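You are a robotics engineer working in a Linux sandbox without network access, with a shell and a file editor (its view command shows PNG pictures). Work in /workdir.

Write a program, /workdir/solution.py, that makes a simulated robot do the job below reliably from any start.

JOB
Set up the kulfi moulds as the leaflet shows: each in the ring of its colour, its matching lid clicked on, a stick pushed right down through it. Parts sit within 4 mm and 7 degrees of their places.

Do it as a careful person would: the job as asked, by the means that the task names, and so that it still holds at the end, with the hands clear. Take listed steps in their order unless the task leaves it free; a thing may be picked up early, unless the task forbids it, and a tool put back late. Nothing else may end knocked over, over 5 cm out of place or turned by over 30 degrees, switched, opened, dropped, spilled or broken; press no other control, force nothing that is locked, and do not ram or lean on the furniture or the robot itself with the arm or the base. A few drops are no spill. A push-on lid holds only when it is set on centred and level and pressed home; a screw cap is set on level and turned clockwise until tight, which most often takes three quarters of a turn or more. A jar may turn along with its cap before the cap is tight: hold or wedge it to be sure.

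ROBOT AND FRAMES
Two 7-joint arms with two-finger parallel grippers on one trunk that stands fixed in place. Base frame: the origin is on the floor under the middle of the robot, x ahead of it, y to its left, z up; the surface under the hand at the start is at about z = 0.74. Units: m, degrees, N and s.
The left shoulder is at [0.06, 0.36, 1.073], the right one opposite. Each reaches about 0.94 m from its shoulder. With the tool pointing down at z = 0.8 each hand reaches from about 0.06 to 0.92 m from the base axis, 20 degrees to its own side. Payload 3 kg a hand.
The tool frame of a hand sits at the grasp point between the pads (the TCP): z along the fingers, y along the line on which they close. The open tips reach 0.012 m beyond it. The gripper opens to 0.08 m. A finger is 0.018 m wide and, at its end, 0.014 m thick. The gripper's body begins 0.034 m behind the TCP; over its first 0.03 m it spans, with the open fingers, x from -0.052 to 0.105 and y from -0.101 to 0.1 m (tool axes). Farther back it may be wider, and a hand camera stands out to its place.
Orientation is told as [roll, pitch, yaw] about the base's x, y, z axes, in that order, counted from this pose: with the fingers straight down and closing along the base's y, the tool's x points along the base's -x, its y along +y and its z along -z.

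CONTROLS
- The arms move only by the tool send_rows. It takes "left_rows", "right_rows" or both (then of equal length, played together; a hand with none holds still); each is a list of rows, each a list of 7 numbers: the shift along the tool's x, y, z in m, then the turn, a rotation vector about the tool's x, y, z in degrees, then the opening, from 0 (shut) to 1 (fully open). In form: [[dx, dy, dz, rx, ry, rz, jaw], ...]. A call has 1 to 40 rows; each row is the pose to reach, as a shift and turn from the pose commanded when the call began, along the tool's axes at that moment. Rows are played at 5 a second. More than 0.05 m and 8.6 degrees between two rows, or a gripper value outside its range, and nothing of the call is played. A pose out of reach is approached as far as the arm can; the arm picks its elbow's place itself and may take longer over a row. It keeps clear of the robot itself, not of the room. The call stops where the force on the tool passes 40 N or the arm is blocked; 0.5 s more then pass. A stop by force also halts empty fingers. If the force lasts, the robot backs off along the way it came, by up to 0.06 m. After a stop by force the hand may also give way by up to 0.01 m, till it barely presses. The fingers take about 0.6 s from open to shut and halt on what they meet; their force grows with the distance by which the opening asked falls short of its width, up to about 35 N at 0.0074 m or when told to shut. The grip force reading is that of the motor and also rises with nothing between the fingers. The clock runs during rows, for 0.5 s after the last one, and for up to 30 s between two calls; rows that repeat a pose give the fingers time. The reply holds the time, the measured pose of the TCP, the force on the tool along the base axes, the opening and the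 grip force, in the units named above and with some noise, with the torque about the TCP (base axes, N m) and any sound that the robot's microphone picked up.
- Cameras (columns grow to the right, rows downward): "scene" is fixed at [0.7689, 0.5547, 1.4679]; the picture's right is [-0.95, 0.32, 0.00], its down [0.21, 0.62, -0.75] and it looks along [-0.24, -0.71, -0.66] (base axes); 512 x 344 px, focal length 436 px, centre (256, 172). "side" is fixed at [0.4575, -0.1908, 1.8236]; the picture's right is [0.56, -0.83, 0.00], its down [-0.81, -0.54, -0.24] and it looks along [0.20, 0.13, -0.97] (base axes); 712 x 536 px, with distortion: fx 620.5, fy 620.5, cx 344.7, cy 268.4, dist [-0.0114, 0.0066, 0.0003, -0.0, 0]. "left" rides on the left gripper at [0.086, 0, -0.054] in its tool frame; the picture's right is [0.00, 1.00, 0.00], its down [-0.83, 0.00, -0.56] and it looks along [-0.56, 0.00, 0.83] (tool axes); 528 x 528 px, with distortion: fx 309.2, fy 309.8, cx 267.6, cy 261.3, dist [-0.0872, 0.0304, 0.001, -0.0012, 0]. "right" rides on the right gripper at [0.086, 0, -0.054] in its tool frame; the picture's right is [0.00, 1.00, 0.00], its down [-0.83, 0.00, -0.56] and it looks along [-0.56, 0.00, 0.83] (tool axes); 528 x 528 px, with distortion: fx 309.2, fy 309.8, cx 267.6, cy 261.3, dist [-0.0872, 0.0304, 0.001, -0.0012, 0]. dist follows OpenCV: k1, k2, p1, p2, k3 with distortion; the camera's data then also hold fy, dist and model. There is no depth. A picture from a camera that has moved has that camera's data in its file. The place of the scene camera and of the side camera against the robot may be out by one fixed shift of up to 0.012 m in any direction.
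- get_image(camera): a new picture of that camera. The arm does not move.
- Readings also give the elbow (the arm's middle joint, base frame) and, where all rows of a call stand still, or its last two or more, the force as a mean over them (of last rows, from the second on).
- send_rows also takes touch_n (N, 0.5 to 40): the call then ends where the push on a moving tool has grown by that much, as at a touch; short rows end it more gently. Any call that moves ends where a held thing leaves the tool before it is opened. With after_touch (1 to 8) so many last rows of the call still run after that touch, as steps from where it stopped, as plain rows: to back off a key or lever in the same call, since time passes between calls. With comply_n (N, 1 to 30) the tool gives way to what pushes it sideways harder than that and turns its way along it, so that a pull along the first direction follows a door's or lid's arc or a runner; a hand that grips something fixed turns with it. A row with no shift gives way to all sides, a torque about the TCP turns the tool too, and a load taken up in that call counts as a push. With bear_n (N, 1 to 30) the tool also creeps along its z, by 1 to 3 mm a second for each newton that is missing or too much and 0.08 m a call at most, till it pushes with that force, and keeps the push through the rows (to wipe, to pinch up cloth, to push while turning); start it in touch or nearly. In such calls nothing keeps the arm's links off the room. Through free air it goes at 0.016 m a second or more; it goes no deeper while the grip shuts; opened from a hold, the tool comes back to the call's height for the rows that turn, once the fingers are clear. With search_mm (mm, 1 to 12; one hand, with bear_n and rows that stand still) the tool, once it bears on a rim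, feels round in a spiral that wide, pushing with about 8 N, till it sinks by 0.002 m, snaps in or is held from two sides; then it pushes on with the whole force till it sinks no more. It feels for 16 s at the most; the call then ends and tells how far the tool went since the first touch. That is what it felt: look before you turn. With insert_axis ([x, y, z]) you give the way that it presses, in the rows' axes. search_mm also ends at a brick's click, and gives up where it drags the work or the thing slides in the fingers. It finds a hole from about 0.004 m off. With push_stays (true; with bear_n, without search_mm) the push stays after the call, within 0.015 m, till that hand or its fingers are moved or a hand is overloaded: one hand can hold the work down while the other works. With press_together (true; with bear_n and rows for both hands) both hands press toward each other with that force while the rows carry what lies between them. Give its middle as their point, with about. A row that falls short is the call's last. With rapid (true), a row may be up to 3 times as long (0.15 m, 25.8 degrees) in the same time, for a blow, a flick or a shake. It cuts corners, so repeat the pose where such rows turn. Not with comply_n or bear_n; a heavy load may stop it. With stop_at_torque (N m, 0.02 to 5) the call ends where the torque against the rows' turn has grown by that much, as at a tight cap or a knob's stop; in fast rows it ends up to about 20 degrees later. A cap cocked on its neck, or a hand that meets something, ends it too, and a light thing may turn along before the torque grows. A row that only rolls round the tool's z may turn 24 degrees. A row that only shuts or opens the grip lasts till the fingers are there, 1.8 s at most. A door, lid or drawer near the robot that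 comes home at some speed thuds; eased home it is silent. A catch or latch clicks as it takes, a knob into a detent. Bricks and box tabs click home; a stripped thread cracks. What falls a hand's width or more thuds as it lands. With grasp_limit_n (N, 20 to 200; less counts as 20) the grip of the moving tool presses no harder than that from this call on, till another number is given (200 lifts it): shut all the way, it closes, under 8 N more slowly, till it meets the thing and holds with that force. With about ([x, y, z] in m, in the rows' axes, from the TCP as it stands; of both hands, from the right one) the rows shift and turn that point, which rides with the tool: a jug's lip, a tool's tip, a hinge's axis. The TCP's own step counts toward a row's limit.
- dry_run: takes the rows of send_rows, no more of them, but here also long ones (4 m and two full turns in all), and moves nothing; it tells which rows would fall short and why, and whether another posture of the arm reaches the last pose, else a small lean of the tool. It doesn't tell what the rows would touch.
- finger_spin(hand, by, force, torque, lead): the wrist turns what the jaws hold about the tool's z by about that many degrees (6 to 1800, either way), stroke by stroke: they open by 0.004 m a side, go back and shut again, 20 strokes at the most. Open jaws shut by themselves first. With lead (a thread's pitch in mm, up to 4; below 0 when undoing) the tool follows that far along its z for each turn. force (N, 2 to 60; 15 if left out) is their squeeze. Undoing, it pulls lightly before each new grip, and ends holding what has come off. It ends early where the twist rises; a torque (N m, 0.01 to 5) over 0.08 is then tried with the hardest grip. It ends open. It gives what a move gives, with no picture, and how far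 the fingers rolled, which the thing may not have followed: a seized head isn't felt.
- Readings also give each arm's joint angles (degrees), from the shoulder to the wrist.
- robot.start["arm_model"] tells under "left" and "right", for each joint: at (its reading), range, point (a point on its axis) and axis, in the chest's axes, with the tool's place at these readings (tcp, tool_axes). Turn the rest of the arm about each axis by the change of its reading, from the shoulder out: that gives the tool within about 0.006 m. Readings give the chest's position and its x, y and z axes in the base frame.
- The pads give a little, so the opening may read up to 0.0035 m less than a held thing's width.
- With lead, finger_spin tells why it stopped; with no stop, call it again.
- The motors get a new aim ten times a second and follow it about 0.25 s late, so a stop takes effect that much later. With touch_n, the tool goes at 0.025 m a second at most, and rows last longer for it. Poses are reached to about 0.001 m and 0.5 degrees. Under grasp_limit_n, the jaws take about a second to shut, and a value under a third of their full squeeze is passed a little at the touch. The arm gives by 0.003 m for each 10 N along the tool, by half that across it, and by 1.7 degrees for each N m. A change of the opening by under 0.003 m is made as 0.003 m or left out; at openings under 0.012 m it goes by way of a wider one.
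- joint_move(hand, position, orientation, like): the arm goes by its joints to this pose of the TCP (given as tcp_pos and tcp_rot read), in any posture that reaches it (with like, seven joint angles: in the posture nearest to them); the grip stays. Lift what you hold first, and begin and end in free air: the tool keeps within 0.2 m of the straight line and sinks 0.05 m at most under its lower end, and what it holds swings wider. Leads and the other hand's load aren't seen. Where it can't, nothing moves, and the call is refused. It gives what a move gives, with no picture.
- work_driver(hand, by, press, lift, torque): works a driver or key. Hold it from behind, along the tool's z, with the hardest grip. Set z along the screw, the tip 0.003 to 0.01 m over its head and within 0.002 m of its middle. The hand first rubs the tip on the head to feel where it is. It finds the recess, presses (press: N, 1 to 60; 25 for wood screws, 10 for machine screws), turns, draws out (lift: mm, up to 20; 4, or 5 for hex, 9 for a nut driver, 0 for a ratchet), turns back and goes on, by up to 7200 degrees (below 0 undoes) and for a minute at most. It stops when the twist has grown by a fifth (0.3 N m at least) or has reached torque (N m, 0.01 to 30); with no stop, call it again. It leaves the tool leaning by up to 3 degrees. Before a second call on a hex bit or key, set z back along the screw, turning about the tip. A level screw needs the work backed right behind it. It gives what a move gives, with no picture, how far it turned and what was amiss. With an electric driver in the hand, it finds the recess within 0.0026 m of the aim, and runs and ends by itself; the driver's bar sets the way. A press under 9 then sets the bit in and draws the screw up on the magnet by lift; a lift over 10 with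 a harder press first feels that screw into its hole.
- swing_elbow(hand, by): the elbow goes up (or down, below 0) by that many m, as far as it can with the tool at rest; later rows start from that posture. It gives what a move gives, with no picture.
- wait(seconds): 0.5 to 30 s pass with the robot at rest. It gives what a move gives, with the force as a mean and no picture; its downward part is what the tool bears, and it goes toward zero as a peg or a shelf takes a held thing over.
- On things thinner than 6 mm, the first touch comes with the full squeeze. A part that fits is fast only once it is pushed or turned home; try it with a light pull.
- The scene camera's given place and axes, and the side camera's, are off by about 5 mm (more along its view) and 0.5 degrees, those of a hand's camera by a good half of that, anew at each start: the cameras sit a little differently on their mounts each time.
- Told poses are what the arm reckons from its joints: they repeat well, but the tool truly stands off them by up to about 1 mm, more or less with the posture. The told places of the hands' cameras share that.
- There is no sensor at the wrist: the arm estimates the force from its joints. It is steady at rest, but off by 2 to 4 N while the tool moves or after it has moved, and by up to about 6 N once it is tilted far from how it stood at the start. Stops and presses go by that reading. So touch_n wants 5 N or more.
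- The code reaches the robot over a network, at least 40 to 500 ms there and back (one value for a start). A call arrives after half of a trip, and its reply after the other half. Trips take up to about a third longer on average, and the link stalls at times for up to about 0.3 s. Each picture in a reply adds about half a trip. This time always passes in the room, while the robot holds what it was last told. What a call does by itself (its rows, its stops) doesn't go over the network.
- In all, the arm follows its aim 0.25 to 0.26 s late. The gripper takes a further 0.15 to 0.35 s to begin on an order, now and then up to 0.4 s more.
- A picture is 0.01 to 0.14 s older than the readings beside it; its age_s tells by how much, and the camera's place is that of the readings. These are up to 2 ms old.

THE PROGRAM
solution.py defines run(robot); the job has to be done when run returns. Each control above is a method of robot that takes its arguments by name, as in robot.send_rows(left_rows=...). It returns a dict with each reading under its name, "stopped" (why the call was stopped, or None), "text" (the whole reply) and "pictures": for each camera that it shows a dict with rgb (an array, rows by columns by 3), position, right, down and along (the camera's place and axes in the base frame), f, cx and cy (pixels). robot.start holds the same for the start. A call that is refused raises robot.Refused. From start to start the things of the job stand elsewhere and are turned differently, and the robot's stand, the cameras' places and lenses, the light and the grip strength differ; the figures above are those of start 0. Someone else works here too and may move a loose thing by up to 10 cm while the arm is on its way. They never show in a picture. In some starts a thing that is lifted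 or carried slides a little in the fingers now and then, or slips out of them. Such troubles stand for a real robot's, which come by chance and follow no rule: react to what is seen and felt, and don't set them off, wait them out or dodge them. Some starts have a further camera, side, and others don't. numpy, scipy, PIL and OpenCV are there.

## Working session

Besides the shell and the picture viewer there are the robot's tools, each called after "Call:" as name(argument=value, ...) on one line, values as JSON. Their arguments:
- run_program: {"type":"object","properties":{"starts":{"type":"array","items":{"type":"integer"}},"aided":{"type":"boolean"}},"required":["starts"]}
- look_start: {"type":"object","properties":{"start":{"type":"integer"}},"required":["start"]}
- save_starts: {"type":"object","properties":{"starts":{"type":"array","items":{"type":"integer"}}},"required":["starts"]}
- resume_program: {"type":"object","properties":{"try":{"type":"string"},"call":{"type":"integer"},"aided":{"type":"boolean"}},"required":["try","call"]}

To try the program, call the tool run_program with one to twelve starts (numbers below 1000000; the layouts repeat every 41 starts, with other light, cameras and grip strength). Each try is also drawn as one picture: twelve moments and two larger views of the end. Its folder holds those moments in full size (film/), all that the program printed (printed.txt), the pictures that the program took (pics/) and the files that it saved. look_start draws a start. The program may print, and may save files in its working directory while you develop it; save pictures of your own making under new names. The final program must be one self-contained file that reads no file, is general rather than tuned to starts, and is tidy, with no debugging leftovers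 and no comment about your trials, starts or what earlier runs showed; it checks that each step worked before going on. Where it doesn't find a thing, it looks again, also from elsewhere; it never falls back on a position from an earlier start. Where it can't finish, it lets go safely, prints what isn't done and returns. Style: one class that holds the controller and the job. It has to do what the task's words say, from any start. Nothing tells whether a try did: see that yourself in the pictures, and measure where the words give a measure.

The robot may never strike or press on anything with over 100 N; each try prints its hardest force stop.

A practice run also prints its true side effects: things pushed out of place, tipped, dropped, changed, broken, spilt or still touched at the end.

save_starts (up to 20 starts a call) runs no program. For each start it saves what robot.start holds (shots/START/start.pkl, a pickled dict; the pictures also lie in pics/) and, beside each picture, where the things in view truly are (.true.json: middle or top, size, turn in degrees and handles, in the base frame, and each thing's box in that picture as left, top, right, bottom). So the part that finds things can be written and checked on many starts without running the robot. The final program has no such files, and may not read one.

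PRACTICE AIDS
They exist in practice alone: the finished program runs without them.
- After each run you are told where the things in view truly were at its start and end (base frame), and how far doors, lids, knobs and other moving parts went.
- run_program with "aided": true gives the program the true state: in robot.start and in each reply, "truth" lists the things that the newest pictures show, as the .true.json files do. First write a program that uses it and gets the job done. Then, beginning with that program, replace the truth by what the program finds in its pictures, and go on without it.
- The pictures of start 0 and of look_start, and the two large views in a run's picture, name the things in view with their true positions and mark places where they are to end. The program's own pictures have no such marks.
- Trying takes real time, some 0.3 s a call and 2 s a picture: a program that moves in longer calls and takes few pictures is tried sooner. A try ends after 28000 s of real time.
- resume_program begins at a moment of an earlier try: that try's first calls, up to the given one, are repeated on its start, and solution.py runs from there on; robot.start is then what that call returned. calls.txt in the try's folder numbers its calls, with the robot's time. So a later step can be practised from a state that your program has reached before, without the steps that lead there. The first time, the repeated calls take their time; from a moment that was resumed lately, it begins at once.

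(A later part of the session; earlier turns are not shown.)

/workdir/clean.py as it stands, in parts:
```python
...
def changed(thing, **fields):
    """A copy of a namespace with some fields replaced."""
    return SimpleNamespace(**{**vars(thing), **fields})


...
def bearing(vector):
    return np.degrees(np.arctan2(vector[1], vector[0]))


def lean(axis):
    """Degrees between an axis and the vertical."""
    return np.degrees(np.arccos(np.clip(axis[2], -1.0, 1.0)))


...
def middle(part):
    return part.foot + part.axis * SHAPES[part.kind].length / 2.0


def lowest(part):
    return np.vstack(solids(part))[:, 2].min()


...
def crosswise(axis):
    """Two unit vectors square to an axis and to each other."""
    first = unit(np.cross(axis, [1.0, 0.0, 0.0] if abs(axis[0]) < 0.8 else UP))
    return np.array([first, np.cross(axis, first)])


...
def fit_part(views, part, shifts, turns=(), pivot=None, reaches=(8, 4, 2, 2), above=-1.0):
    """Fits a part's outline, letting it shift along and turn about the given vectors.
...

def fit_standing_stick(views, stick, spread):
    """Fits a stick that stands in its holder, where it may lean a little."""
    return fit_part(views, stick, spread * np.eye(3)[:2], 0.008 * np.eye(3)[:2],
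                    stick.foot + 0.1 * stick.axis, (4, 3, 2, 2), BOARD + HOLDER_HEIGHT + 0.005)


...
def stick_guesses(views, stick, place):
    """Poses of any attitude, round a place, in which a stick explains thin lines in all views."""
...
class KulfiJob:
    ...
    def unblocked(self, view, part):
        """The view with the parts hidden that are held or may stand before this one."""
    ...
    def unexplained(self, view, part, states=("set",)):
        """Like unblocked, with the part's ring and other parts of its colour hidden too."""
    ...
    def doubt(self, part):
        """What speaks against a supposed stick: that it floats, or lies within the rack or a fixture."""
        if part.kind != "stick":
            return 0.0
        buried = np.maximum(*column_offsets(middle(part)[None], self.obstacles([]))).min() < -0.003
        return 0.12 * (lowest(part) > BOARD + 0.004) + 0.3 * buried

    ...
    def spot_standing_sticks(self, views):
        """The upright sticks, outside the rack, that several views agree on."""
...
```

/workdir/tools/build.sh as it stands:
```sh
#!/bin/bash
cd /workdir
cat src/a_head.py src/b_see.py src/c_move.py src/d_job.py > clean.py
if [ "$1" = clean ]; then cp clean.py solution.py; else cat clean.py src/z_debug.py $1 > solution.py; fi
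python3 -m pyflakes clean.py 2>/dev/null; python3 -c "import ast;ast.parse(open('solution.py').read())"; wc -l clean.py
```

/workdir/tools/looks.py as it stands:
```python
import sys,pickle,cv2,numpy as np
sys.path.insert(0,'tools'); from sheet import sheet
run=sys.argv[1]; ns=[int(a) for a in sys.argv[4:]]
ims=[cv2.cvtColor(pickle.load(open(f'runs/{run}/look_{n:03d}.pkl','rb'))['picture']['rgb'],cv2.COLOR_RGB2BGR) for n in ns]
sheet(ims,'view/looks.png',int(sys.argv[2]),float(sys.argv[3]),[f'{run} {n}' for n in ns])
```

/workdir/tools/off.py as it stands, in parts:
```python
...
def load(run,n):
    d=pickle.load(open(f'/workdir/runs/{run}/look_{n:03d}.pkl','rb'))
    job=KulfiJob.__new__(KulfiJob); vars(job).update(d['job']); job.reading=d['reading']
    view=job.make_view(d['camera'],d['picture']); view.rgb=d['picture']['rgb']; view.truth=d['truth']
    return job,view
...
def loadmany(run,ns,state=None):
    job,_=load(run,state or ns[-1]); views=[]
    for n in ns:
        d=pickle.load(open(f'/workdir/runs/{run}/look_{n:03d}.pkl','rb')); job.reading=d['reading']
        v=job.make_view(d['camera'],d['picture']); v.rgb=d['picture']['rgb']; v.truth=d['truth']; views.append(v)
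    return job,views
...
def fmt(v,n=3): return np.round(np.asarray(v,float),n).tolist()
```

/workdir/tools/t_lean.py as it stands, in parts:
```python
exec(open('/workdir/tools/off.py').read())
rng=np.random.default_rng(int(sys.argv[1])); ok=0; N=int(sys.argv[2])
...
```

```bash
cd /workdir; L=runs/014_start17/log.txt; n=$(grep -n "ASIDE red ring's stick" $L | head -1 | cut -d: -f1); sed -n "$n,+62p" $L | sed "s/ring's //; s/the force on the tool//; s/q \[[^]]*\]//" | cut -c1-175
```

```text
ASIDE red stick
 900.4  send l 6 [0.4702, 0.1571, 0.9481] [-90.1, 85.0] F [-2.4, -3.2, -0.4] w 0.0222 0.1     
 903.6  send l 12 [0.422, 0.3645, 1.0183] [-26.5, 25.3] F [-1.2, -2.9, -2.6] w 0.0222 0.0     
 905.5  send l 6 [0.3999, 0.4508, 1.0502] [-0.1, -0.3] F [-0.4, -2.2, -1.1] w 0.0222 0.2     
 907.0 PARKED left [8.0, 30.0, -7.0, 138.0, 92.0, 88.0, -168.0] -> [-19.0, -34.0, 4.0, 155.0, 3.0, 59.0, -17.0] [0.4002, 0.4501, 1.0498, -0.2, 0.2]  
 908.1  send r 2 [0.4699, 0.0005, 0.9725] [90.4, 85.0] F [0.2, 0.8, -1.1] w 0.004 29.0  foot [0.4697, -0.0022, 0.9826]   
 911.5  send r 12 [0.4198, -0.3179, 1.0266] [26.5, 24.8] F [-0.5, 0.0, 0.6] w 0.004 29.2  foot [0.4264, -0.3144, 1.034]   
 913.3  send r 6 [0.3996, -0.4498, 1.0497] [0.0, 0.0] F [-0.4, 1.7, -0.9] w 0.004 28.7  foot [0.4094, -0.4496, 1.0533]   
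 913.3 PARKED right [123.0, -90.0, -100.0, 145.0, 21.0, 2.0, -119.0] -> [-26.0, -35.0, 11.0, 155.0, 8.0, 60.0, -21.0] [0.3996, -0.4498, 1.0497, 0.0, 0.0]  
 917.5  send r 18 [0.4109, -0.096, 0.9532] [123.4, -0.2] F [-0.3, 1.0, -0.8] w 0.004 29.1  foot [0.4053, -0.0879, 0.9568]   
 919.2  send r 5 [0.4115, -0.0963, 0.8734] [123.4, 0.1] F [0.2, 0.8, 0.1] w 0.004 28.9  foot [0.4059, -0.0882, 0.877]   
 922.2  send r 12 [0.4109, -0.0966, 0.8341] [123.3, 0.0] F [-0.5, 0.7, 0.3] w 0.004 29.2  foot [0.4054, -0.0885, 0.8377] 6.0  
 924.1  send r 3 [0.4109, -0.0966, 0.8329] [123.3, 0.0] F [0.8, 1.4, -0.7] w 0.0219 0.1     
 926.1  send r 7 [0.4112, -0.097, 0.9036] [123.3, 0.0] F [0.7, 0.4, -0.1] w 0.0219 0.1     
 926.1  look 132 right
SIGHT True support 0.51 red stick loose [0.4275, -0.1215, 0.7875] lean 143 az -57 err [8.5, -12.5, 45.5] true tilt 90
PLAN red stick right top depth 0.027 aside 0.0 yaw 133 tilt -7 pitch 30 rev  0.7s
 928.6  send r 3 [0.3784, -0.0453, 0.9074] [132.7, -7.0] F [-0.5, -0.1, -0.8] w 0.0219 0.0     
 928.6  look 133 right
SIGHT True support 0.61 red stick loose [0.429, -0.121, 0.7879] lean 39 az 120 err [10.0, -12.0, 45.9] true tilt 90
 930.8  send r 6 [0.4005, -0.0719, 0.8577] [133.1, -6.9] F [-0.2, 1.6, -0.3] w 0.0219 0.0     
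 930.8  look 134 right
SIGHT True support 0.52 red stick loose [0.431, -0.1212, 0.7877] lean 39 az 118 err [12.0, -12.2, 45.7] true tilt 90
 934.3  send r 13 [0.4163, -0.0931, 0.8272] [133.2, -6.9] F [-0.9, 1.0, -0.3] w 0.0219 0.0   7.0  
 936.4  send r 5 [0.4163, -0.0931, 0.8272] [133.2, -6.9] F [-1.0, 1.0, -0.4] w 0.0 22.6     
 938.0  send r 3 [0.4163, -0.0931, 0.8272] [133.2, -6.9] F [-0.9, 0.9, -0.5] w 0.022 0.0     
 939.9  send r 6 [0.404, -0.0714, 0.8584] [133.2, -6.9] F [-1.9, 0.4, -1.6] w 0.022 0.1     
 939.9 SETBACK the fingers did not close on the red stick
PLAN red stick right top depth 0.027 aside 0.0 yaw 128 tilt -14 pitch 25   0.7s
 941.6  send r 2 [0.4037, -0.0711, 0.8669] [133.2, -6.9] F [-1.0, 1.8, 0.7] w 0.022 0.1     
 942.9  send r 3 [0.3873, -0.0375, 0.9049] [128.1, -13.8] F [-0.1, 0.9, -0.7] w 0.022 0.1     
 942.9  look 135 right
SIGHT True support 0.63 red stick loose [0.4321, -0.1224, 0.7878] lean 40 az 118 err [13.1, -13.4, 45.8] true tilt 90
 945.0  send r 6 [0.4048, -0.0715, 0.8566] [127.8, -14.0] F [0.2, 0.1, 0.1] w 0.022 0.1     
 945.0  look 136 right
SIGHT True support 0.62 red stick loose [0.4334, -0.1242, 0.7877] lean 40 az 118 err [14.4, -15.2, 45.7] true tilt 90
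 948.5  send r 13 [0.4184, -0.0959, 0.8262] [127.8, -14.0] F [0.5, 0.7, -1.1] w 0.022 0.1   7.0  
 950.6  send r 5 [0.4183, -0.0959, 0.8262] [127.8, -14.0] F [0.5, 0.9, -1.1] w 0.0 22.8     
 952.2  send r 3 [0.4183, -0.0959, 0.8262] [127.8, -14.0] F [0.1, 0.7, -1.0] w 0.022 0.2     
 954.1  send r 6 [0.4059, -0.0723, 0.8568] [127.8, -14.0] F [0.6, 1.2, -0.3] w 0.022 0.0     
 954.1 SETBACK the fingers did not close on the red stick
PLAN red stick right top depth 0.027 aside 0.0 yaw 128 tilt -14 pitch 26   0.7s
 955.8  send r 2 [0.4062, -0.0724, 0.8665] [127.7, -14.0] F [0.1, 2.4, -1.3] w 0.022 0.1     
 957.1  send r 3 [0.3876, -0.0384, 0.9028] [128.2, -14.3] F [-0.2, 0.9, -1.6] w 0.022 0.1     
 957.1  look 137 right
SIGHT True support 0.63 red stick loose [0.4333, -0.1243, 0.7877] lean 40 az 118 err [14.3, -15.3, 45.7] true tilt 90
 959.2  send r 6 [0.4063, -0.0732, 0.8556] [127.6, -14.0] F [1.2, 1.9, -0.3] w 0.022 0.0     
 959.2  look 138 right
SIGHT True support 0.59 red stick loose [0.4331, -0.1244, 0.7875] lean 40 az 118 err [14.1, -15.4, 45.5] true tilt 90
 962.5  send r 12 [0.418, -0.0952, 0.8262] [127.6, -14.0] F [0.0, 0.8, -1.9] w 0.022 0.1   7.0  
 964.5  send r 5 [0.418, -0.0952, 0.8262] [127.6, -14.0] F [0.1, 1.0, -2.0] w 0.0 23.3     
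 966.2  send r 3 [0.418, -0.0952, 0.8262] [127.6, -14.0] F [0.1, 0.8, -1.8] w 0.022 0.1     
 968.2  send r 6 [0.4056, -0.0725, 0.8559] [127.6, -14.0] F [-0.3, 1.0, -1.4] w 0.022 0.0     
 968.2 SETBACK the fingers did not close on the red stick
PLAN red stick right top depth 0.027 aside 0.0 yaw 128 tilt -14 pitch 26   0.7s
 970.0  send r 2 [0.4058, -0.0729, 0.8669] [127.6, -13.8] F [0.2, 1.8, -1.2] w 0.022 0.1     
 971.3  send r 3 [0.3871, -0.0381, 0.9017] [128.1, -13.9] F [0.2, 0.6, 0.0] w 0.022 0.1     
 971.3  look 139 right
SIGHT True support 0.66 red stick loose [0.4331, -0.124, 0.7875] lean 41 az 118 err [14.1, -15.0, 45.5] true tilt 90
 973.2  send r 5 [0.4053, -0.0721, 0.8558] [127.9, -14.1] F [-0.3, 0.5, -1.0] w 0.022 0.0     
 973.2  look 140 right
SIGHT True support 0.62 red stick loose [0.433, -0.124, 0.7874] lean 41 az 118 err [14.0, -15.0, 45.4] true tilt 90
 976.7  send r 13 [0.4178, -0.0945, 0.8251] [127.9, -14.1] F [-0.2, 1.3, -0.4] w 0.022 0.1   7.0  
```

```bash
cd /workdir; cat > tools/tilted.py <<'EOF'
import pickle,glob,sys
for run in sys.argv[1:]:
    prev={}
    for f in sorted(glob.glob(f'/workdir/runs/{run}/look_*.pkl')):
        d=pickle.load(open(f,'rb'))
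        for t in d['truth'] or []:
            if t['name'].endswith(' mould') and t['centre'][2]>0.79 and t['centre'][2]<0.80:
                if abs(t['tilt']-prev.get(t['name'],0))>1.5: print(run,f[-7:-4],t['name'],t['centre'],t['tilt']); prev[t['name']]=t['tilt']
EOF
python3 tools/tilted.py 014_start17 014_start34; f() { sed "s/ring's //; s/the force on the tool//; s/q \[[^]]*\]//" | cut -c1-175; }; L=runs/014_start34/log.txt; n=$(grep -n "DROPPED green ring's stick" $L | cut -d: -f1); sed -n "$n,+52p" $L | f
```

```text
014_start17 170 green mould [0.65, -0.126, 0.795] 14
014_start34 123 green mould [0.701, -0.178, 0.794] 9
014_start34 128 green mould [0.702, -0.177, 0.795] 16
 603.9 DROPPED green stick [0.7012, -0.1772, 1.0002, 19.7, 0.0]
 606.0  send r 5 [0.7012, -0.1772, 1.0002] [19.7, -0.1] F [-3.1, 0.3, 0.7] w 0.0 27.1     
 606.0 SETBACK the green stick slipped out of the fingers
 609.0  send r 12 [0.7004, -0.1598, 0.9396] [96.1, -0.2] F [-1.6, 2.2, 0.8] w 0.0799 0.1     
 609.0  look 93 right
 612.3  send r 12 [0.7028, -0.177, 0.9783] [15.9, 0.5] F [-3.1, 0.9, -0.8] w 0.0799 0.0     
 612.3  look 94 right
 615.6  send r 12 [0.7087, -0.1918, 0.9393] [-64.0, -0.2] F [-4.0, 0.6, 0.2] w 0.0799 0.1     
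 615.6  look 95 right
 618.1  send r 5 [0.794, -0.125, 0.9385] [-61.3, -0.1] F [-1.5, 0.6, 1.2] w 0.0799 0.0     
 618.1  look 96 right
 621.4  send r 12 [0.7884, -0.1097, 0.9793] [19.3, 0.3] F [-1.9, 0.6, -0.9] w 0.0799 0.2     
 621.4  look 97 right
 624.6  send r 12 [0.7831, -0.0933, 0.9391] [99.1, -0.1] F [-2.5, 1.6, -1.2] w 0.0799 0.1     
 624.6  look 98 right
SEARCHED green stick loose [0.7411, -0.1572, 0.7963] lean 44 az 139 err [0.1, -0.2, 1.3] true tilt 44 21s
PLAN green stick NONE 4.7s
DRAG green stick loose [0.7411, -0.1572, 0.7963] lean 44 az 139 err [0.1, -0.2, 1.3] true tilt 44 ('right', [0.7333, -0.1504, 0.8226, 30.0, 0.0], [0.0145, -0.0263, -0.0]) 1.6s
 634.4  send r 11 [0.7328, -0.1502, 0.904] [29.9, 0.0] F [-0.9, 1.5, -1.3] w 0.0 26.6     
 635.7  send r 3 [0.7332, -0.15, 0.8625] [30.0, 0.0] F [-3.2, 1.8, 0.4] w 0.0 26.8     
 638.2  send r 13 [0.7336, -0.151, 0.8347] [30.0, 0.0] F [-3.0, 1.2, -0.5] w 0.0 26.0   5.0 STOP stopped in row 9 (right hand):  changed by as much as was asked; the commanded
 640.0  send r 6 [0.733, -0.1508, 0.8748] [30.0, 0.0] F [-2.8, 2.1, -1.0] w 0.0 26.7     
 642.5  send r 9 [0.7572, -0.1632, 0.9393] [-23.7, 0.0] F [-0.9, 1.2, -1.9] w 0.0799 0.1     
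 642.5  look 99 right
 645.8  send r 12 [0.7418, -0.1555, 0.9789] [56.9, -0.4] F [-1.0, 1.8, -0.7] w 0.0799 0.0     
 645.8  look 100 right
 649.0  send r 12 [0.7291, -0.1452, 0.9382] [136.6, 0.0] F [-4.0, 2.2, -0.9] w 0.0799 0.1     
 649.0  look 101 right
 651.1  send r 3 [0.7737, -0.0991, 0.9392] [138.8, 0.2] F [-2.0, 0.7, -0.9] w 0.0799 0.0     
 651.1  look 102 right
 654.4  send r 12 [0.7868, -0.1087, 0.9796] [58.9, 0.0] F [-1.5, 1.9, -1.3] w 0.0799 0.1     
 654.4  look 103 right
 657.7  send r 12 [0.8018, -0.1158, 0.9388] [-21.1, -0.0] F [-2.6, 1.5, -2.7] w 0.0799 0.0     
 657.7  look 104 right
SEARCHED green stick loose [0.7432, -0.158, 0.7958] lean 46 az 141 err [1.2, -0.0, 1.8] true tilt 46 19s
PLAN green stick NONE 7.3s
DRAG green stick loose [0.7432, -0.158, 0.7958] lean 46 az 141 err [1.2, -0.0, 1.8] true tilt 46 ('right', [0.7361, -0.1496, 0.8221, 50.0, 7.0], [0.0153, -0.0258, -0.0]) 1.8s
 668.4  send r 11 [0.7362, -0.1497, 0.9037] [50.2, 7.1] F [-1.9, 1.0, -0.2] w 0.0 26.1     
 669.6  send r 3 [0.7364, -0.1501, 0.8623] [50.2, 7.1] F [-1.9, 1.7, -0.9] w 0.0 26.0     
 672.1  send r 13 [0.7363, -0.1506, 0.8319] [50.2, 7.1] F [-2.5, 1.6, 2.0] w 0.0 26.8   5.0 STOP stopped in row 10 (right hand):  changed by as much as was asked; the commande
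 674.0  send r 6 [0.7361, -0.1495, 0.8717] [50.2, 7.1] F [-4.2, 1.4, 0.6] w 0.0 26.6     
 675.1  send r 2 [0.7362, -0.1497, 0.8851] [50.1, 6.8] F [-3.9, 2.3, -1.8] w 0.0796 0.1     
 677.7  send r 10 [0.735, -0.1432, 0.9394] [116.5, 0.0] F [-3.2, 0.6, -0.2] w 0.0796 0.0     
 677.7  look 105 right
 681.0  send r 12 [0.7455, -0.1566, 0.9793] [36.4, -0.1] F [-3.0, 2.1, -1.1] w 0.0796 0.0     
 681.0  look 106 right
 684.3  send r 12 [0.7557, -0.1694, 0.9393] [-43.8, 0.2] F [-3.3, 0.8, 0.5] w 0.0796 0.0     
 684.3  look 107 right
 686.5  send r 4 [0.798, -0.1211, 0.9384] [-41.0, -0.0] F [-2.1, 2.7, -0.4] w 0.0796 0.1     
 686.5  look 108 right
 689.8  send r 12 [0.7874, -0.1084, 0.979] [39.2, 0.1] F [-2.6, 2.1, -0.8] w 0.0796 0.0     
 689.8  look 109 right
 693.1  send r 12 [0.7781, -0.0959, 0.9392] [119.2, 0.1] F [-2.2, 0.3, 0.9] w 0.0796 0.0     
```

```bash
cd /workdir; f() { sed "s/ring's //; s/the force on the tool//; s/q \[[^]]*\]//" | cut -c1-175; }; L=runs/014_start34/log.txt; n=$(grep -n "look 109 " $L | cut -d: -f1); sed -n "$n,\$p" $L | grep -v " send\| look" | f | head -50; grep "SURVEY.*stick" $L | f; python3 tools/looks.py 014_start34 4 0.7 93 94 95 121 122 123 127 128
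```

```text
SEARCHED green stick loose [0.7426, -0.1574, 0.7949] lean 46 az 142 err [0.6, -0.4, 0.9] true tilt 46 21s
PLAN green stick NONE 7.0s
DRAG green stick loose [0.7426, -0.1574, 0.7949] lean 46 az 142 err [0.6, -0.4, 0.9] true tilt 46 ('right', [0.7324, -0.1517, 0.8212, 30.0, -7.0], [0.0159, -0.0255, -0.0]) 1.8
SEARCHED green stick loose [0.7425, -0.1571, 0.7942] lean 46 az 143 err [0.5, -0.1, 0.2] true tilt 46 10s
PLAN green stick NONE 5.1s
DRAG green stick loose [0.7425, -0.1571, 0.7942] lean 46 az 143 err [0.5, -0.1, 0.2] true tilt 46 ('right', [0.7321, -0.1516, 0.8206, 30.0, -7.0], [0.0163, -0.0252, -0.0]) 1.7
SEARCHED green stick loose [0.7425, -0.1564, 0.7933] lean 45 az 144 err [0.5, 0.6, -0.7] true tilt 46 10s
PLAN green stick NONE 4.8s
DRAG green stick loose [0.7425, -0.1564, 0.7933] lean 45 az 144 err [0.5, 0.6, -0.7] true tilt 46 ('right', [0.7321, -0.1511, 0.8197, 30.0, -7.0], [0.0167, -0.0249, -0.0]) 1.7
SEARCHED green stick loose [0.7434, -0.1556, 0.7946] lean 46 az 147 err [0.4, -0.6, 0.6] true tilt 46 19s
PLAN green stick NONE 5.1s
DRAG green stick loose [0.7434, -0.1556, 0.7946] lean 46 az 147 err [0.4, -0.6, 0.6] true tilt 46 ('right', [0.7343, -0.1497, 0.8206, 10.0, 0.0], [0.0062, -0.0293, -0.0]) 1.6s
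SEARCHED green stick loose [0.7588, -0.1575, 0.7846] lean 54 az -178 err [5.8, 0.5, -3.4] true tilt 53 12s
PLAN green stick right BASE depth 0.08 aside 0.0 yaw 182 tilt 14 pitch 68   3.8s
SIGHT True support 0.80 green stick loose [0.759, -0.1572, 0.7846] lean 54 az -179 err [6.0, 0.8, -3.4] true tilt 53
SIGHT True support 0.71 green stick loose [0.7608, -0.1568, 0.7849] lean 54 az -178 err [7.8, 1.2, -3.1] true tilt 53
HANDOVER
OFFERED 1 support 0.88 green stick held [0.469, 0.0048, 0.9506] lean 23 az 89 err [-2.0, -1.2, -0.4] true tilt 23
OFFERED 2 support 0.90 green stick held [0.4697, 0.0053, 0.9509] lean 23 az 90 err [-1.3, -0.7, -0.1] true tilt 23
SIGHT True support 0.89 green stick held [0.4697, 0.0053, 0.9509] lean 23 az 90 err [-1.3, -0.7, -0.1] true tilt 23
OFFERED 2 support 0.85 green stick held [0.4701, 0.0059, 0.9516] lean 23 az 90 err [-0.9, -0.1, 0.6] true tilt 23
SIGHT True support 0.83 green stick held [0.4701, 0.0059, 0.9516] lean 23 az 90 err [-0.9, -0.1, 0.6] true tilt 23
 863.5 PARKED right [-81.0, 17.0, 112.0, 144.0, 50.0, 29.0, -103.0] -> [-19.0, -34.0, 4.0, 155.0, 2.0, 60.0, -17.0] [0.4, -0.45, 1.0496, 0.1003, -0.1]  
SWING 3.8
SWING 3.7
GRIP green stick support 0.71 dfoot [0.1, -0.2, 0.4] dpitch 0.0 lean 0.4 err [-0.3, -0.4, 1.1] true tilt 0
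ENTRY green stick False [0.7013, -0.1771, 0.8464] moved [0.0, 0.0, 0.0] support 0.22 err [0.3, 10.9, -0.2] true tilt 16
RACK left [-0.2, -1.71, 0.01] [-0.18, 0.26, -0.03] rack [0.666, -0.1097, 0.0231]
SITS green lid False support 0.23 [0.0, 0.0, 0.0] lean 0.1 err [-0.9, 10.4, -0.6] true tilt 16
SITS green mould False support 0.12 [0.0, 0.0, 0.0] lean 2.1 err [-0.8, 0.1, -2.5] true tilt 16
SITS yellow lid True support 0.82 [-0.4, 0.5, 0.4] lean 0.5 err [-0.4, -0.0, -0.2] true tilt 0
SITS red lid True support 0.80 [-0.4, 1.0, 1.0] lean 0.2 err [-0.4, 0.3, 0.4] true tilt 0
SITS purple lid True support 0.89 [0.2, -0.4, 0.9] lean 0.2 (no truth)
SITS pink lid True support 0.85 [-0.5, -0.2, 1.1] lean 0.3 (no truth)
SITS blue lid True support 0.75 [-0.1, 1.1, 1.0] lean 0.2 err [-0.1, 0.4, 0.5] true tilt 0
 881.9 SETBACK the place for the green stick was not as expected
ASIDE green stick
SIGHT False support 0.06 green stick lost [0.4771, 0.1303, 0.7956] lean 30 az 61 err [-20.9, -28.7, 53.6] true tilt 90
  CHANGED loose [0.4619, 0.103, 0.7415] -> green stick lost [0.4771, 0.1303, 0.7956] lean 30 az 61 err [-20.9, -28.7, 53.6] true tilt 90
 900.4 PARKED left [28.0, 15.0, -18.0, 130.0, 56.0, 72.0, -146.0] -> [-24.0, -35.0, 9.0, 154.0, 6.0, 60.0, -20.0] [0.3997, 0.4501, 1.0507, 0.0997, -0.1]  
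 963.6 PARKED right [-4.0, 3.0, 6.0, 137.0, -1.0, 40.0, -118.0] -> [-23.0, -34.0, 8.0, 154.0, 6.0, 60.0, -19.0] [0.4002, -0.4499, 1.0501, 0.0, 0.0]  
 983.1 PARKED left [-36.0, 24.0, 63.0, 124.0, -29.0, 48.0, -58.0] -> [-8.0, -34.0, -7.0, 155.0, -5.0, 59.0, -11.0] [0.3997, 0.4504, 1.0497, 0.0, 0.3]  
 993.8 PARKED left [17.0, 11.0, 5.0, 125.0, -1.0, 44.0, 79.0] -> [2.0, -35.0, -17.0, 154.0, -11.0, 60.0, -6.0] [0.4003, 0.4505, 1.0498, 0.0, 0.0]  
1016.1 PARKED right [-44.0, 15.0, 17.0, 120.0, -6.0, 46.0, 43.0] -> [-33.0, -36.0, 17.0, 154.0, 11.0, 60.0, -24.0] [0.3992, -0.4507, 1.0494, -0.0993, -0.2]  
SEARCHED green mould lost [0.7012, -0.1769, 0.7925] lean 2 az 31 err [-0.8, 0.1, -2.5] true tilt 16 148s
1035.9 SETBACK the green mould was not found
1040.7 PARKED left [43.0, 7.0, -45.0, 134.0, 7.0, 41.0, -83.0] -> [-8.0, -34.0, -7.0, 155.0, -4.0, 60.0, -11.0] [0.3998, 0.4499, 1.0497, 0.0, 0.0]  
1076.4 PARKED right [-34.0, 20.0, 64.0, 120.0, -23.0, 53.0, -24.0] -> [-19.0, -34.0, 4.0, 155.0, 3.0, 59.0, -17.0] [0.4003, -0.4503, 1.05, -0.0993, 0.2]  
1111.8 PARKED right [22.0, 3.0, -20.0, 137.0, 2.0, 40.0, -120.0] -> [1.0, -35.0, -14.0, 154.0, -10.0, 60.0, -6.0] [0.3997, -0.4486, 1.051, -0.1986, -0.2]  
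1134.9 PARKED left [-3.0, 12.0, 25.0, 125.0, -8.0, 44.0, 84.0] -> [-13.0, -34.0, -2.0, 155.0, -1.0, 59.0, -14.0] [0.4001, 0.45, 1.049, 0.0007, 0.2]  
SURVEY green stick loose [0.8145, -0.2099, 0.8115] lean 0 az -116 err [-0.5, 0.1, -0.5] true tilt 1
SURVEY yellow stick loose [0.8151, -0.1703, 0.8115] lean 0 az -113 err [0.1, -0.3, -0.5] true tilt 1
SURVEY red stick loose [0.8157, -0.1303, 0.8115] lean 1 az -172 err [0.7, -0.3, -0.5] true tilt 1
SURVEY purple stick loose [0.8155, -0.0902, 0.8115] lean 0 az 167 err [0.5, -0.2, -0.5] true tilt 1
SURVEY pink stick loose [0.816, -0.0502, 0.8115] lean 0 az 178 err [1.0, -0.2, -0.5] true tilt 1
SURVEY blue stick loose [0.8154, -0.0102, 0.8115] lean 0 az 159 err [0.4, -0.2, -0.5] true tilt 1
```

View /workdir/view/looks.png

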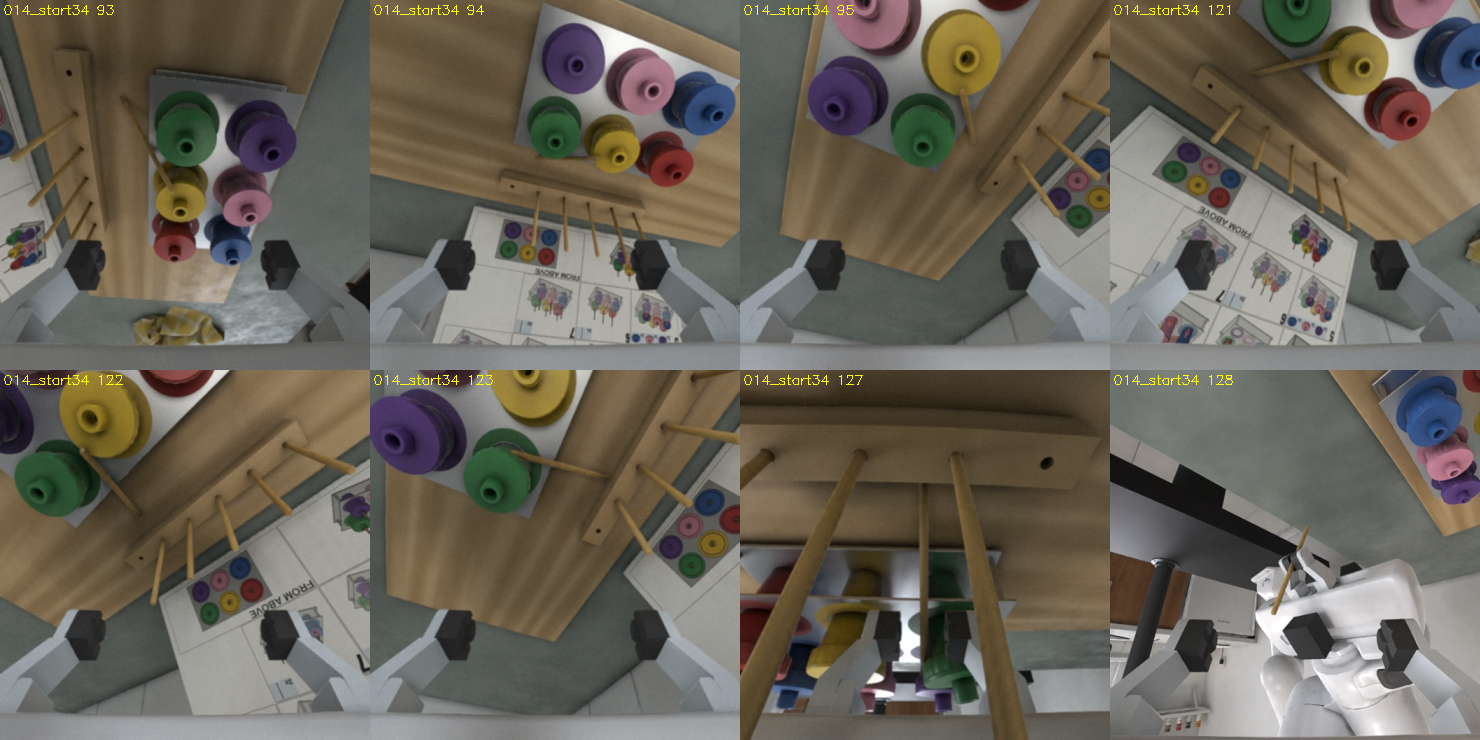

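```bash
cd /workdir; bash tools/build.sh clean; cat > tools/t_y.py <<'EOF'
exec(open('/workdir/tools/off.py').read())
run=sys.argv[1]; ns=list(map(int,sys.argv[3:]))
job,views=loadmany(run,ns); part=[p for p in job.parts if p.name.startswith(sys.argv[2]) and p.kind=='stick'][0]
print([(p.name[:5],p.state,fmt(middle(p))) for p in job.parts if p.kind=='stick'])
print('true',[(t['centre'],t['tilt']) for t in views[1].truth if 'stick' in t['name']])
print('standing',[(fmt(s.foot),round(s.support,2)) for s in job.spot_standing_sticks(views)])
place=np.mean([v.position[:2] for v in views],0); blank=changed(part,foot=None)
for g in stick_guesses([job.unexplained(v,blank,('loose','set')) for v in views],part,place):
    f=fit_part([job.unblocked(v,g) for v in views],g,0.006*np.eye(3),0.1*crosswise(g.axis))
    print('    ',fmt(middle(g)),'->',fmt(middle(f)),'lean %.0f az %.0f support %.2f low %.4f doubt %.2f'%(lean(f.axis),bearing(f.axis),f.support,lowest(f),job.doubt(f)))
EOF
python3 tools/t_y.py 014_start34 green 93 94 95; f() { sed "s/ring's //; s/the force on the tool//; s/q \[[^]]*\]//" | cut -c1-175; }; L=runs/014_start29/log.txt; n=$(grep -n "DROPPED yellow ring's stick" $L | cut -d: -f1); sed -n "$n,\$p" $L | grep -v " send\| look\|PARKED\|SWING\|GRIP\|ENTRY\|BORE\|SITS\|SIGHT True" | f | head -50
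```

```text
1726 clean.py
[('green', 'lost', [0.701, -0.177, 0.953]), ('yello', 'loose', [0.815, -0.17, 0.812]), ('red r', 'loose', [0.816, -0.13, 0.812]), ('purpl', 'loose', [0.815, -0.09, 0.812]), ('pink ', 'loose', [0.816, -0.05, 0.812]), ('blue ', 'loose', [0.815, -0.01, 0.812])]
true [([0.816, -0.01, 0.811], 0), ([0.816, -0.05, 0.811], 0), ([0.816, -0.09, 0.811], 0), ([0.816, -0.13, 0.811], 0), ([0.816, -0.17, 0.811], 0), ([0.741, -0.157, 0.795], 44)]
standing []
     [0.706, -0.116, 0.825] -> [0.708, -0.114, 0.823] lean 19 az -169 support 0.34 low 0.7628 doubt 0.12
     [0.707, -0.105, 0.812] -> [0.707, -0.105, 0.81] lean 21 az -140 support 0.34 low 0.7512 doubt 0.00
     [0.718, -0.112, 0.784] -> [0.72, -0.109, 0.786] lean 20 az -109 support 0.23 low 0.7259 doubt 0.00
     [0.712, -0.108, 0.798] -> [0.715, -0.107, 0.798] lean 18 az -165 support 0.38 low 0.7380 doubt 0.00
 558.3 DROPPED yellow stick [0.6744, -0.1207, 0.9994, 31.9995, -0.3]
 560.3 SETBACK the yellow stick slipped out of the fingers
SEARCHED yellow stick loose [0.7274, -0.0853, 0.7512] lean 89 az 92 err [-0.6, -0.3, 0.2] true tilt 90 19s
PLAN yellow stick NONE 5.9s
DRAG yellow stick loose [0.7274, -0.0853, 0.7512] lean 89 az 92 err [-0.6, -0.3, 0.2] true tilt 90 None 2.0s
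 578.0 SETBACK no hand can get at the yellow stick
PLAN red stick right top depth 0.027 aside 0.0 yaw 40 tilt 0 pitch 0   0.2s
PLAN yellow stick NONE 5.9s
DRAG yellow stick loose [0.7274, -0.0853, 0.7512] lean 89 az 92 err [-0.6, -0.3, 0.2] true tilt 90 ('right', [0.7275, -0.1381, 0.7649, 190.0, 7.0], [0.0011, -0.03, -0.0]) 1.9s
SEARCHED yellow stick loose [0.7285, -0.1034, 0.7507] lean 90 az -88 err [0.5, -0.4, -0.3] true tilt 90 13s
PLAN yellow stick NONE 8.8s
DRAG yellow stick loose [0.7285, -0.1034, 0.7507] lean 90 az -88 err [0.5, -0.4, -0.3] true tilt 90 ('right', [0.7267, -0.1566, 0.7661, 190.0, 14.0], [-0.0152, -0.1492, 0.0]) 
SEARCHED yellow stick loose [0.7279, -0.1031, 0.7514] lean 89 az -87 err [-0.1, -0.1, 0.4] true tilt 90 11s
PLAN yellow stick NONE 6.0s
DRAG yellow stick loose [0.7279, -0.1031, 0.7514] lean 89 az -87 err [-0.1, -0.1, 0.4] true tilt 90 ('right', [0.7265, -0.1561, 0.7682, 190.0, 14.0], [-0.0139, -0.1494, 0.0]) 
SEARCHED yellow stick loose [0.7285, -0.1032, 0.7516] lean 91 az -88 err [0.5, -0.2, 0.6] true tilt 90 11s
PLAN yellow stick NONE 5.6s
DRAG yellow stick loose [0.7285, -0.1032, 0.7516] lean 91 az -88 err [0.5, -0.2, 0.6] true tilt 90 ('right', [0.7266, -0.1564, 0.7669, 190.0, 14.0], [-0.0153, -0.1492, 0.0]) 1
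SEARCHED yellow stick loose [0.7283, -0.1032, 0.7501] lean 90 az -88 err [0.3, -0.2, -0.9] true tilt 90 12s
PLAN yellow stick NONE 5.8s
DRAG yellow stick loose [0.7283, -0.1032, 0.7501] lean 90 az -88 err [0.3, -0.2, -0.9] true tilt 90 ('right', [0.7265, -0.1563, 0.7662, 190.0, 14.0], [-0.0152, -0.1492, 0.0]) 
SEARCHED yellow stick loose [0.7279, -0.1032, 0.7503] lean 91 az 93 err [-0.1, -0.2, -0.7] true tilt 90 11s
PLAN yellow stick NONE 6.2s
DRAG yellow stick loose [0.7279, -0.1032, 0.7503] lean 91 az 93 err [-0.1, -0.2, -0.7] true tilt 90 ('right', [0.7264, -0.1562, 0.767, 190.0, 14.0], [-0.0142, -0.1493, -0.0]) 
SEARCHED yellow stick loose [0.7281, -0.1031, 0.7506] lean 89 az -87 err [0.1, -0.1, -0.4] true tilt 90 11s
PLAN yellow stick NONE 6.0s
DRAG yellow stick loose [0.7281, -0.1031, 0.7506] lean 89 az -87 err [0.1, -0.1, -0.4] true tilt 90 ('right', [0.7266, -0.1562, 0.7673, 190.0, 14.0], [-0.0142, -0.1493, 0.0]) 
SEARCHED yellow stick loose [0.7285, -0.1036, 0.7503] lean 89 az 92 err [0.5, -0.6, -0.7] true tilt 90 12s
PLAN yellow stick NONE 5.8s
DRAG yellow stick loose [0.7285, -0.1036, 0.7503] lean 89 az 92 err [0.5, -0.6, -0.7] true tilt 90 ('right', [0.7267, -0.1568, 0.7651, 190.0, 14.0], [-0.0153, -0.1492, -0.0]) 
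SEARCHED yellow stick loose [0.7279, -0.1029, 0.7498] lean 89 az -87 err [-0.1, 0.1, -1.2] true tilt 90 11s
PLAN yellow stick NONE 6.0s
DRAG yellow stick loose [0.7279, -0.1029, 0.7498] lean 89 az -87 err [-0.1, 0.1, -1.2] true tilt 90 ('right', [0.7264, -0.156, 0.7667, 190.0, 14.0], [-0.0143, -0.1493, 0.0]) 1
SEARCHED yellow stick loose [0.7281, -0.1032, 0.7513] lean 90 az -88 err [0.1, -0.2, 0.3] true tilt 90 13s
PLAN yellow stick NONE 7.1s
DRAG yellow stick loose [0.7281, -0.1032, 0.7513] lean 90 az -88 err [0.1, -0.2, 0.3] true tilt 90 ('right', [0.7264, -0.1563, 0.7674, 190.0, 14.0], [-0.0146, -0.1493, 0.0]) 1
SEARCHED yellow stick loose [0.7284, -0.1034, 0.7504] lean 91 az -88 err [0.4, -0.4, -0.6] true tilt 90 12s
PLAN purple stick right top depth 0.027 aside 0.0 yaw -40 tilt 0 pitch 0   0.1s
SIGHT False support 0.21 purple stick lost [0.7669, -0.0896, 0.8115] lean 0 az 17 err [-2.1, -1.6, 0.5] true tilt 4
  CHANGED loose [0.7667, -0.0897, 0.749] -> purple stick lost [0.7669, -0.0896, 0.8115] lean 0 az 17 err [-2.1, -1.6, 0.5] true tilt 4
SEARCHED purple stick loose [0.7683, -0.0877, 0.8116] lean 4 az 36 err [-0.7, 0.3, 0.6] true tilt 4 10s
PLAN purple stick right top depth 0.027 aside 0.0 yaw 50 tilt 0 pitch 4   0.3s
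PLAN pink stick right top depth 0.027 aside 0.0 yaw 40 tilt 0 pitch 0   0.2s
PLAN blue stick right top depth 0.027 aside 0.0 yaw 40 tilt 7 pitch 7   0.1s
RACK right [2.64, -0.82, -3.34] [-0.06, 0.03, -0.12] rack [0.6163, -0.1098, -0.0353]
SEARCHED yellow stick loose [0.7284, -0.1034, 0.7527] lean 90 az -88 err [-0.6, -0.4, 1.7] true tilt 90 9s
PLAN yellow stick NONE 6.4s
DRAG yellow stick loose [0.7284, -0.1034, 0.7527] lean 90 az -88 err [-0.6, -0.4, 1.7] true tilt 90 ('right', [0.7254, -0.1195, 0.7685, 160.0, 14.0], [-0.0092, -0.0286, 0.0]) 
SEARCHED yellow stick loose [0.7235, -0.1182, 0.7501] lean 90 az -88 err [-0.5, -0.2, -0.9] true tilt 90 11s
PLAN yellow stick NONE 5.9s
```

```bash
cd /workdir; f() { sed "s/ring's //; s/the force on the tool//; s/q \[[^]]*\]//" | cut -c1-175; }; L=runs/014_start29/log.txt; grep -A7 "^DRAG.*'right'" $L | grep -v "look\|^--" | head -24 | f; echo; grep "^DRAG" $L | tail -8 | cut -c25-200;  grep -v " send\| look\|PARKED\|SWING\|GRIP\|ENTRY\|BORE\|SITS\|SIGHT True" $L | tail -12 | f
```

```text
DRAG yellow stick loose [0.7274, -0.0853, 0.7512] lean 89 az 92 err [-0.6, -0.3, 0.2] true tilt 90 ('right', [0.7275, -0.1381, 0.7649, 190.0, 7.0], [0.0011, -0.03, -0.0]) 1.9s
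 631.0  send r 17 [0.71, -0.116, 0.9185] [153.8, 5.3] F [0.7, 1.6, -0.3] w 0.0 19.7     
 632.8  send r 6 [0.7276, -0.1385, 0.9128] [190.0, 7.2] F [-0.3, 2.0, 0.3] w 0.0 19.5     
 634.6  send r 6 [0.7269, -0.1375, 0.8044] [189.9, 7.2] F [1.2, 1.6, 0.5] w 0.0 19.5     
 637.5  send r 13 [0.7273, -0.1379, 0.7666] [189.9, 7.1] F [1.3, 0.6, 0.5] w 0.0 19.5   5.0 STOP stopped in row 11 (right hand):  changed by as much as was asked; the commande
 640.1  send r 10 [0.7287, -0.1656, 0.7664] [190.0, 7.0] F [0.6, 6.0, 3.5] w 0.0 19.8     
 641.9  send r 6 [0.7281, -0.1676, 0.8041] [189.9, 7.1] F [0.0, -0.9, 0.5] w 0.0 19.3     
 643.7  send r 6 [0.7276, -0.1679, 0.9047] [189.9, 7.0] F [-0.2, 1.1, 0.2] w 0.0794 0.0     
DRAG yellow stick loose [0.7285, -0.1034, 0.7507] lean 90 az -88 err [0.5, -0.4, -0.3] true tilt 90 ('right', [0.7267, -0.1566, 0.7661, 190.0, 14.0], [-0.0152, -0.1492, 0.0]) 
 666.1  send r 16 [0.7324, -0.1424, 0.9227] [57.9, 6.9] F [0.9, 0.8, 1.7] w 0.0 19.5     
 669.8  send r 16 [0.7273, -0.1551, 0.909] [175.3, 13.0] F [0.5, 1.3, 0.4] w 0.0 19.8     
 671.0  send r 3 [0.7266, -0.1568, 0.9048] [190.0, 14.0] F [2.3, 0.2, 0.7] w 0.0 19.6     
 672.6  send r 5 [0.7265, -0.157, 0.8059] [189.9, 14.1] F [-0.2, 1.9, 1.2] w 0.0 19.6     
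 674.8  send r 13 [0.7265, -0.1568, 0.7818] [190.0, 14.1] F [1.1, 0.1, 0.9] w 0.0 19.7   5.0 STOP stopped in row 8 (right hand):  changed by as much as was asked; the commande
 676.6  send r 6 [0.7264, -0.1563, 0.8221] [189.9, 14.1] F [1.5, 0.6, -1.3] w 0.0 19.6     
 678.2  send r 5 [0.7261, -0.1561, 0.9047] [189.9, 14.0] F [1.2, -0.5, -1.1] w 0.0797 0.1     
DRAG yellow stick loose [0.7279, -0.1031, 0.7514] lean 89 az -87 err [-0.1, -0.1, 0.4] true tilt 90 ('right', [0.7265, -0.1561, 0.7682, 190.0, 14.0], [-0.0139, -0.1494, 0.0]) 
 698.8  send r 16 [0.7349, -0.1369, 0.92] [100.8, 7.6] F [1.5, 2.3, 0.3] w 0.0 19.2     
 702.0  send r 13 [0.7262, -0.1558, 0.9061] [189.9, 14.2] F [0.4, 0.1, -0.4] w 0.0 19.7     
 703.5  send r 5 [0.7259, -0.1556, 0.8074] [189.8, 14.2] F [0.2, 0.8, 0.0] w 0.0 19.5     
 705.8  send r 13 [0.7259, -0.1566, 0.7807] [189.9, 14.1] F [0.6, 1.3, 0.1] w 0.0 19.1   5.0 STOP stopped in row 8 (right hand):  changed by as much as was asked; the commande
 707.6  send r 6 [0.7258, -0.1562, 0.8205] [189.8, 14.2] F [1.0, 0.2, -2.0] w 0.0 20.1     
 709.2  send r 5 [0.7256, -0.1554, 0.9049] [189.7, 13.9] F [0.6, 0.0, -0.9] w 0.08 0.1     
 712.0  send r 11 [0.7188, -0.089, 0.94] [121.3, 0.0] F [1.7, 0.8, -1.6] w 0.08 0.0     

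 loose [0.7235, -0.1182, 0.7501] lean 90 az -88 err [-0.5, -0.2, -0.9] true tilt 90 ('right', [0.7221, -0.135, 0.7662, 160.0, 21.0], [-0.0031, -0.0298, 0.0]) 1.7s
 loose [0.7224, -0.1256, 0.7523] lean 92 az 93 err [0.4, 0.4, 1.3] true tilt 90 ('right', [0.7211, -0.1423, 0.769, 160.0, 21.0], [-0.0029, -0.0299, -0.0]) 1.6s
 loose [0.7215, -0.1355, 0.7509] lean 83 az -89 err [0.5, 0.5, -0.1] true tilt 90 ('right', [0.7198, -0.1869, 0.7732, 170.0, 21.0], [-0.0039, -0.0297, 0.0]) 1.6s
 loose [0.7211, -0.1363, 0.7492] lean 90 az -88 err [0.1, -0.3, -1.8] true tilt 90 ('right', [0.7195, -0.1538, 0.7655, 180.0, 21.0], [-0.003, -0.0298, 0.0]) 1.6s
 loose [0.7189, -0.1533, 0.7529] lean 90 az -88 err [-0.1, -0.3, 1.9] true tilt 90 ('right', [0.7188, -0.205, 0.7695, 160.0, 21.0], [0.0012, -0.03, 0.0]) 1.6s
 loose [0.7369, -0.1543, 0.7495] lean 82 az -106 err [0.9, 2.7, -1.5] true tilt 90 ('right', [0.7208, -0.2029, 0.7727, 150.0, 21.0], [-0.041, -0.1443, 0.0]) 1.5s
 loose [0.715, -0.1562, 0.7528] lean 90 az 87 err [0.0, -1.2, 1.8] true tilt 90 ('right', [0.7137, -0.1383, 0.7691, 170.0, 21.0], [0.0027, -0.0299, -0.0]) 1.5s
 loose [0.7151, -0.1749, 0.7532] lean 90 az -93 err [0.1, 0.1, 2.2] true tilt 90 ('right', [0.7104, -0.2277, 0.7698, 10.0, -21.0], [-0.0072, -0.1498, 0.0]) 1.6s
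PLAN yellow stick NONE 5.4s
DRAG yellow stick loose [0.715, -0.1562, 0.7528] lean 90 az 87 err [0.0, -1.2, 1.8] true tilt 90 ('right', [0.7137, -0.1383, 0.7691, 170.0, 21.0], [0.0027, -0.0299, -0.0]) 1.5
SEARCHED yellow stick loose [0.7151, -0.1749, 0.7532] lean 90 az -93 err [0.1, 0.1, 2.2] true tilt 90 11s
PLAN yellow stick NONE 5.8s
DRAG yellow stick loose [0.7151, -0.1749, 0.7532] lean 90 az -93 err [0.1, 0.1, 2.2] true tilt 90 ('right', [0.7104, -0.2277, 0.7698, 10.0, -21.0], [-0.0072, -0.1498, 0.0]) 1.
SEARCHED yellow stick loose [0.7112, -0.2022, 0.752] lean 89 az 92 err [0.2, -0.2, 1.0] true tilt 90 29s
PLAN yellow stick right BASE depth 0.025 aside 0.0 yaw 92 tilt 7 pitch 96   0.8s
HANDOVER
1473.9 SETBACK the yellow stick slipped out of the fingers
SEARCHED yellow stick loose [0.4865, 0.0278, 0.7432] lean 90 az -87 err [-0.5, -0.2, 1.2] true tilt 90 24s
PLAN yellow stick left BASE depth 0.055 aside 0.0 yaw -77 tilt 0 pitch 90   0.5s
1504.3 END CUTOFF ["yellow stick"]
```

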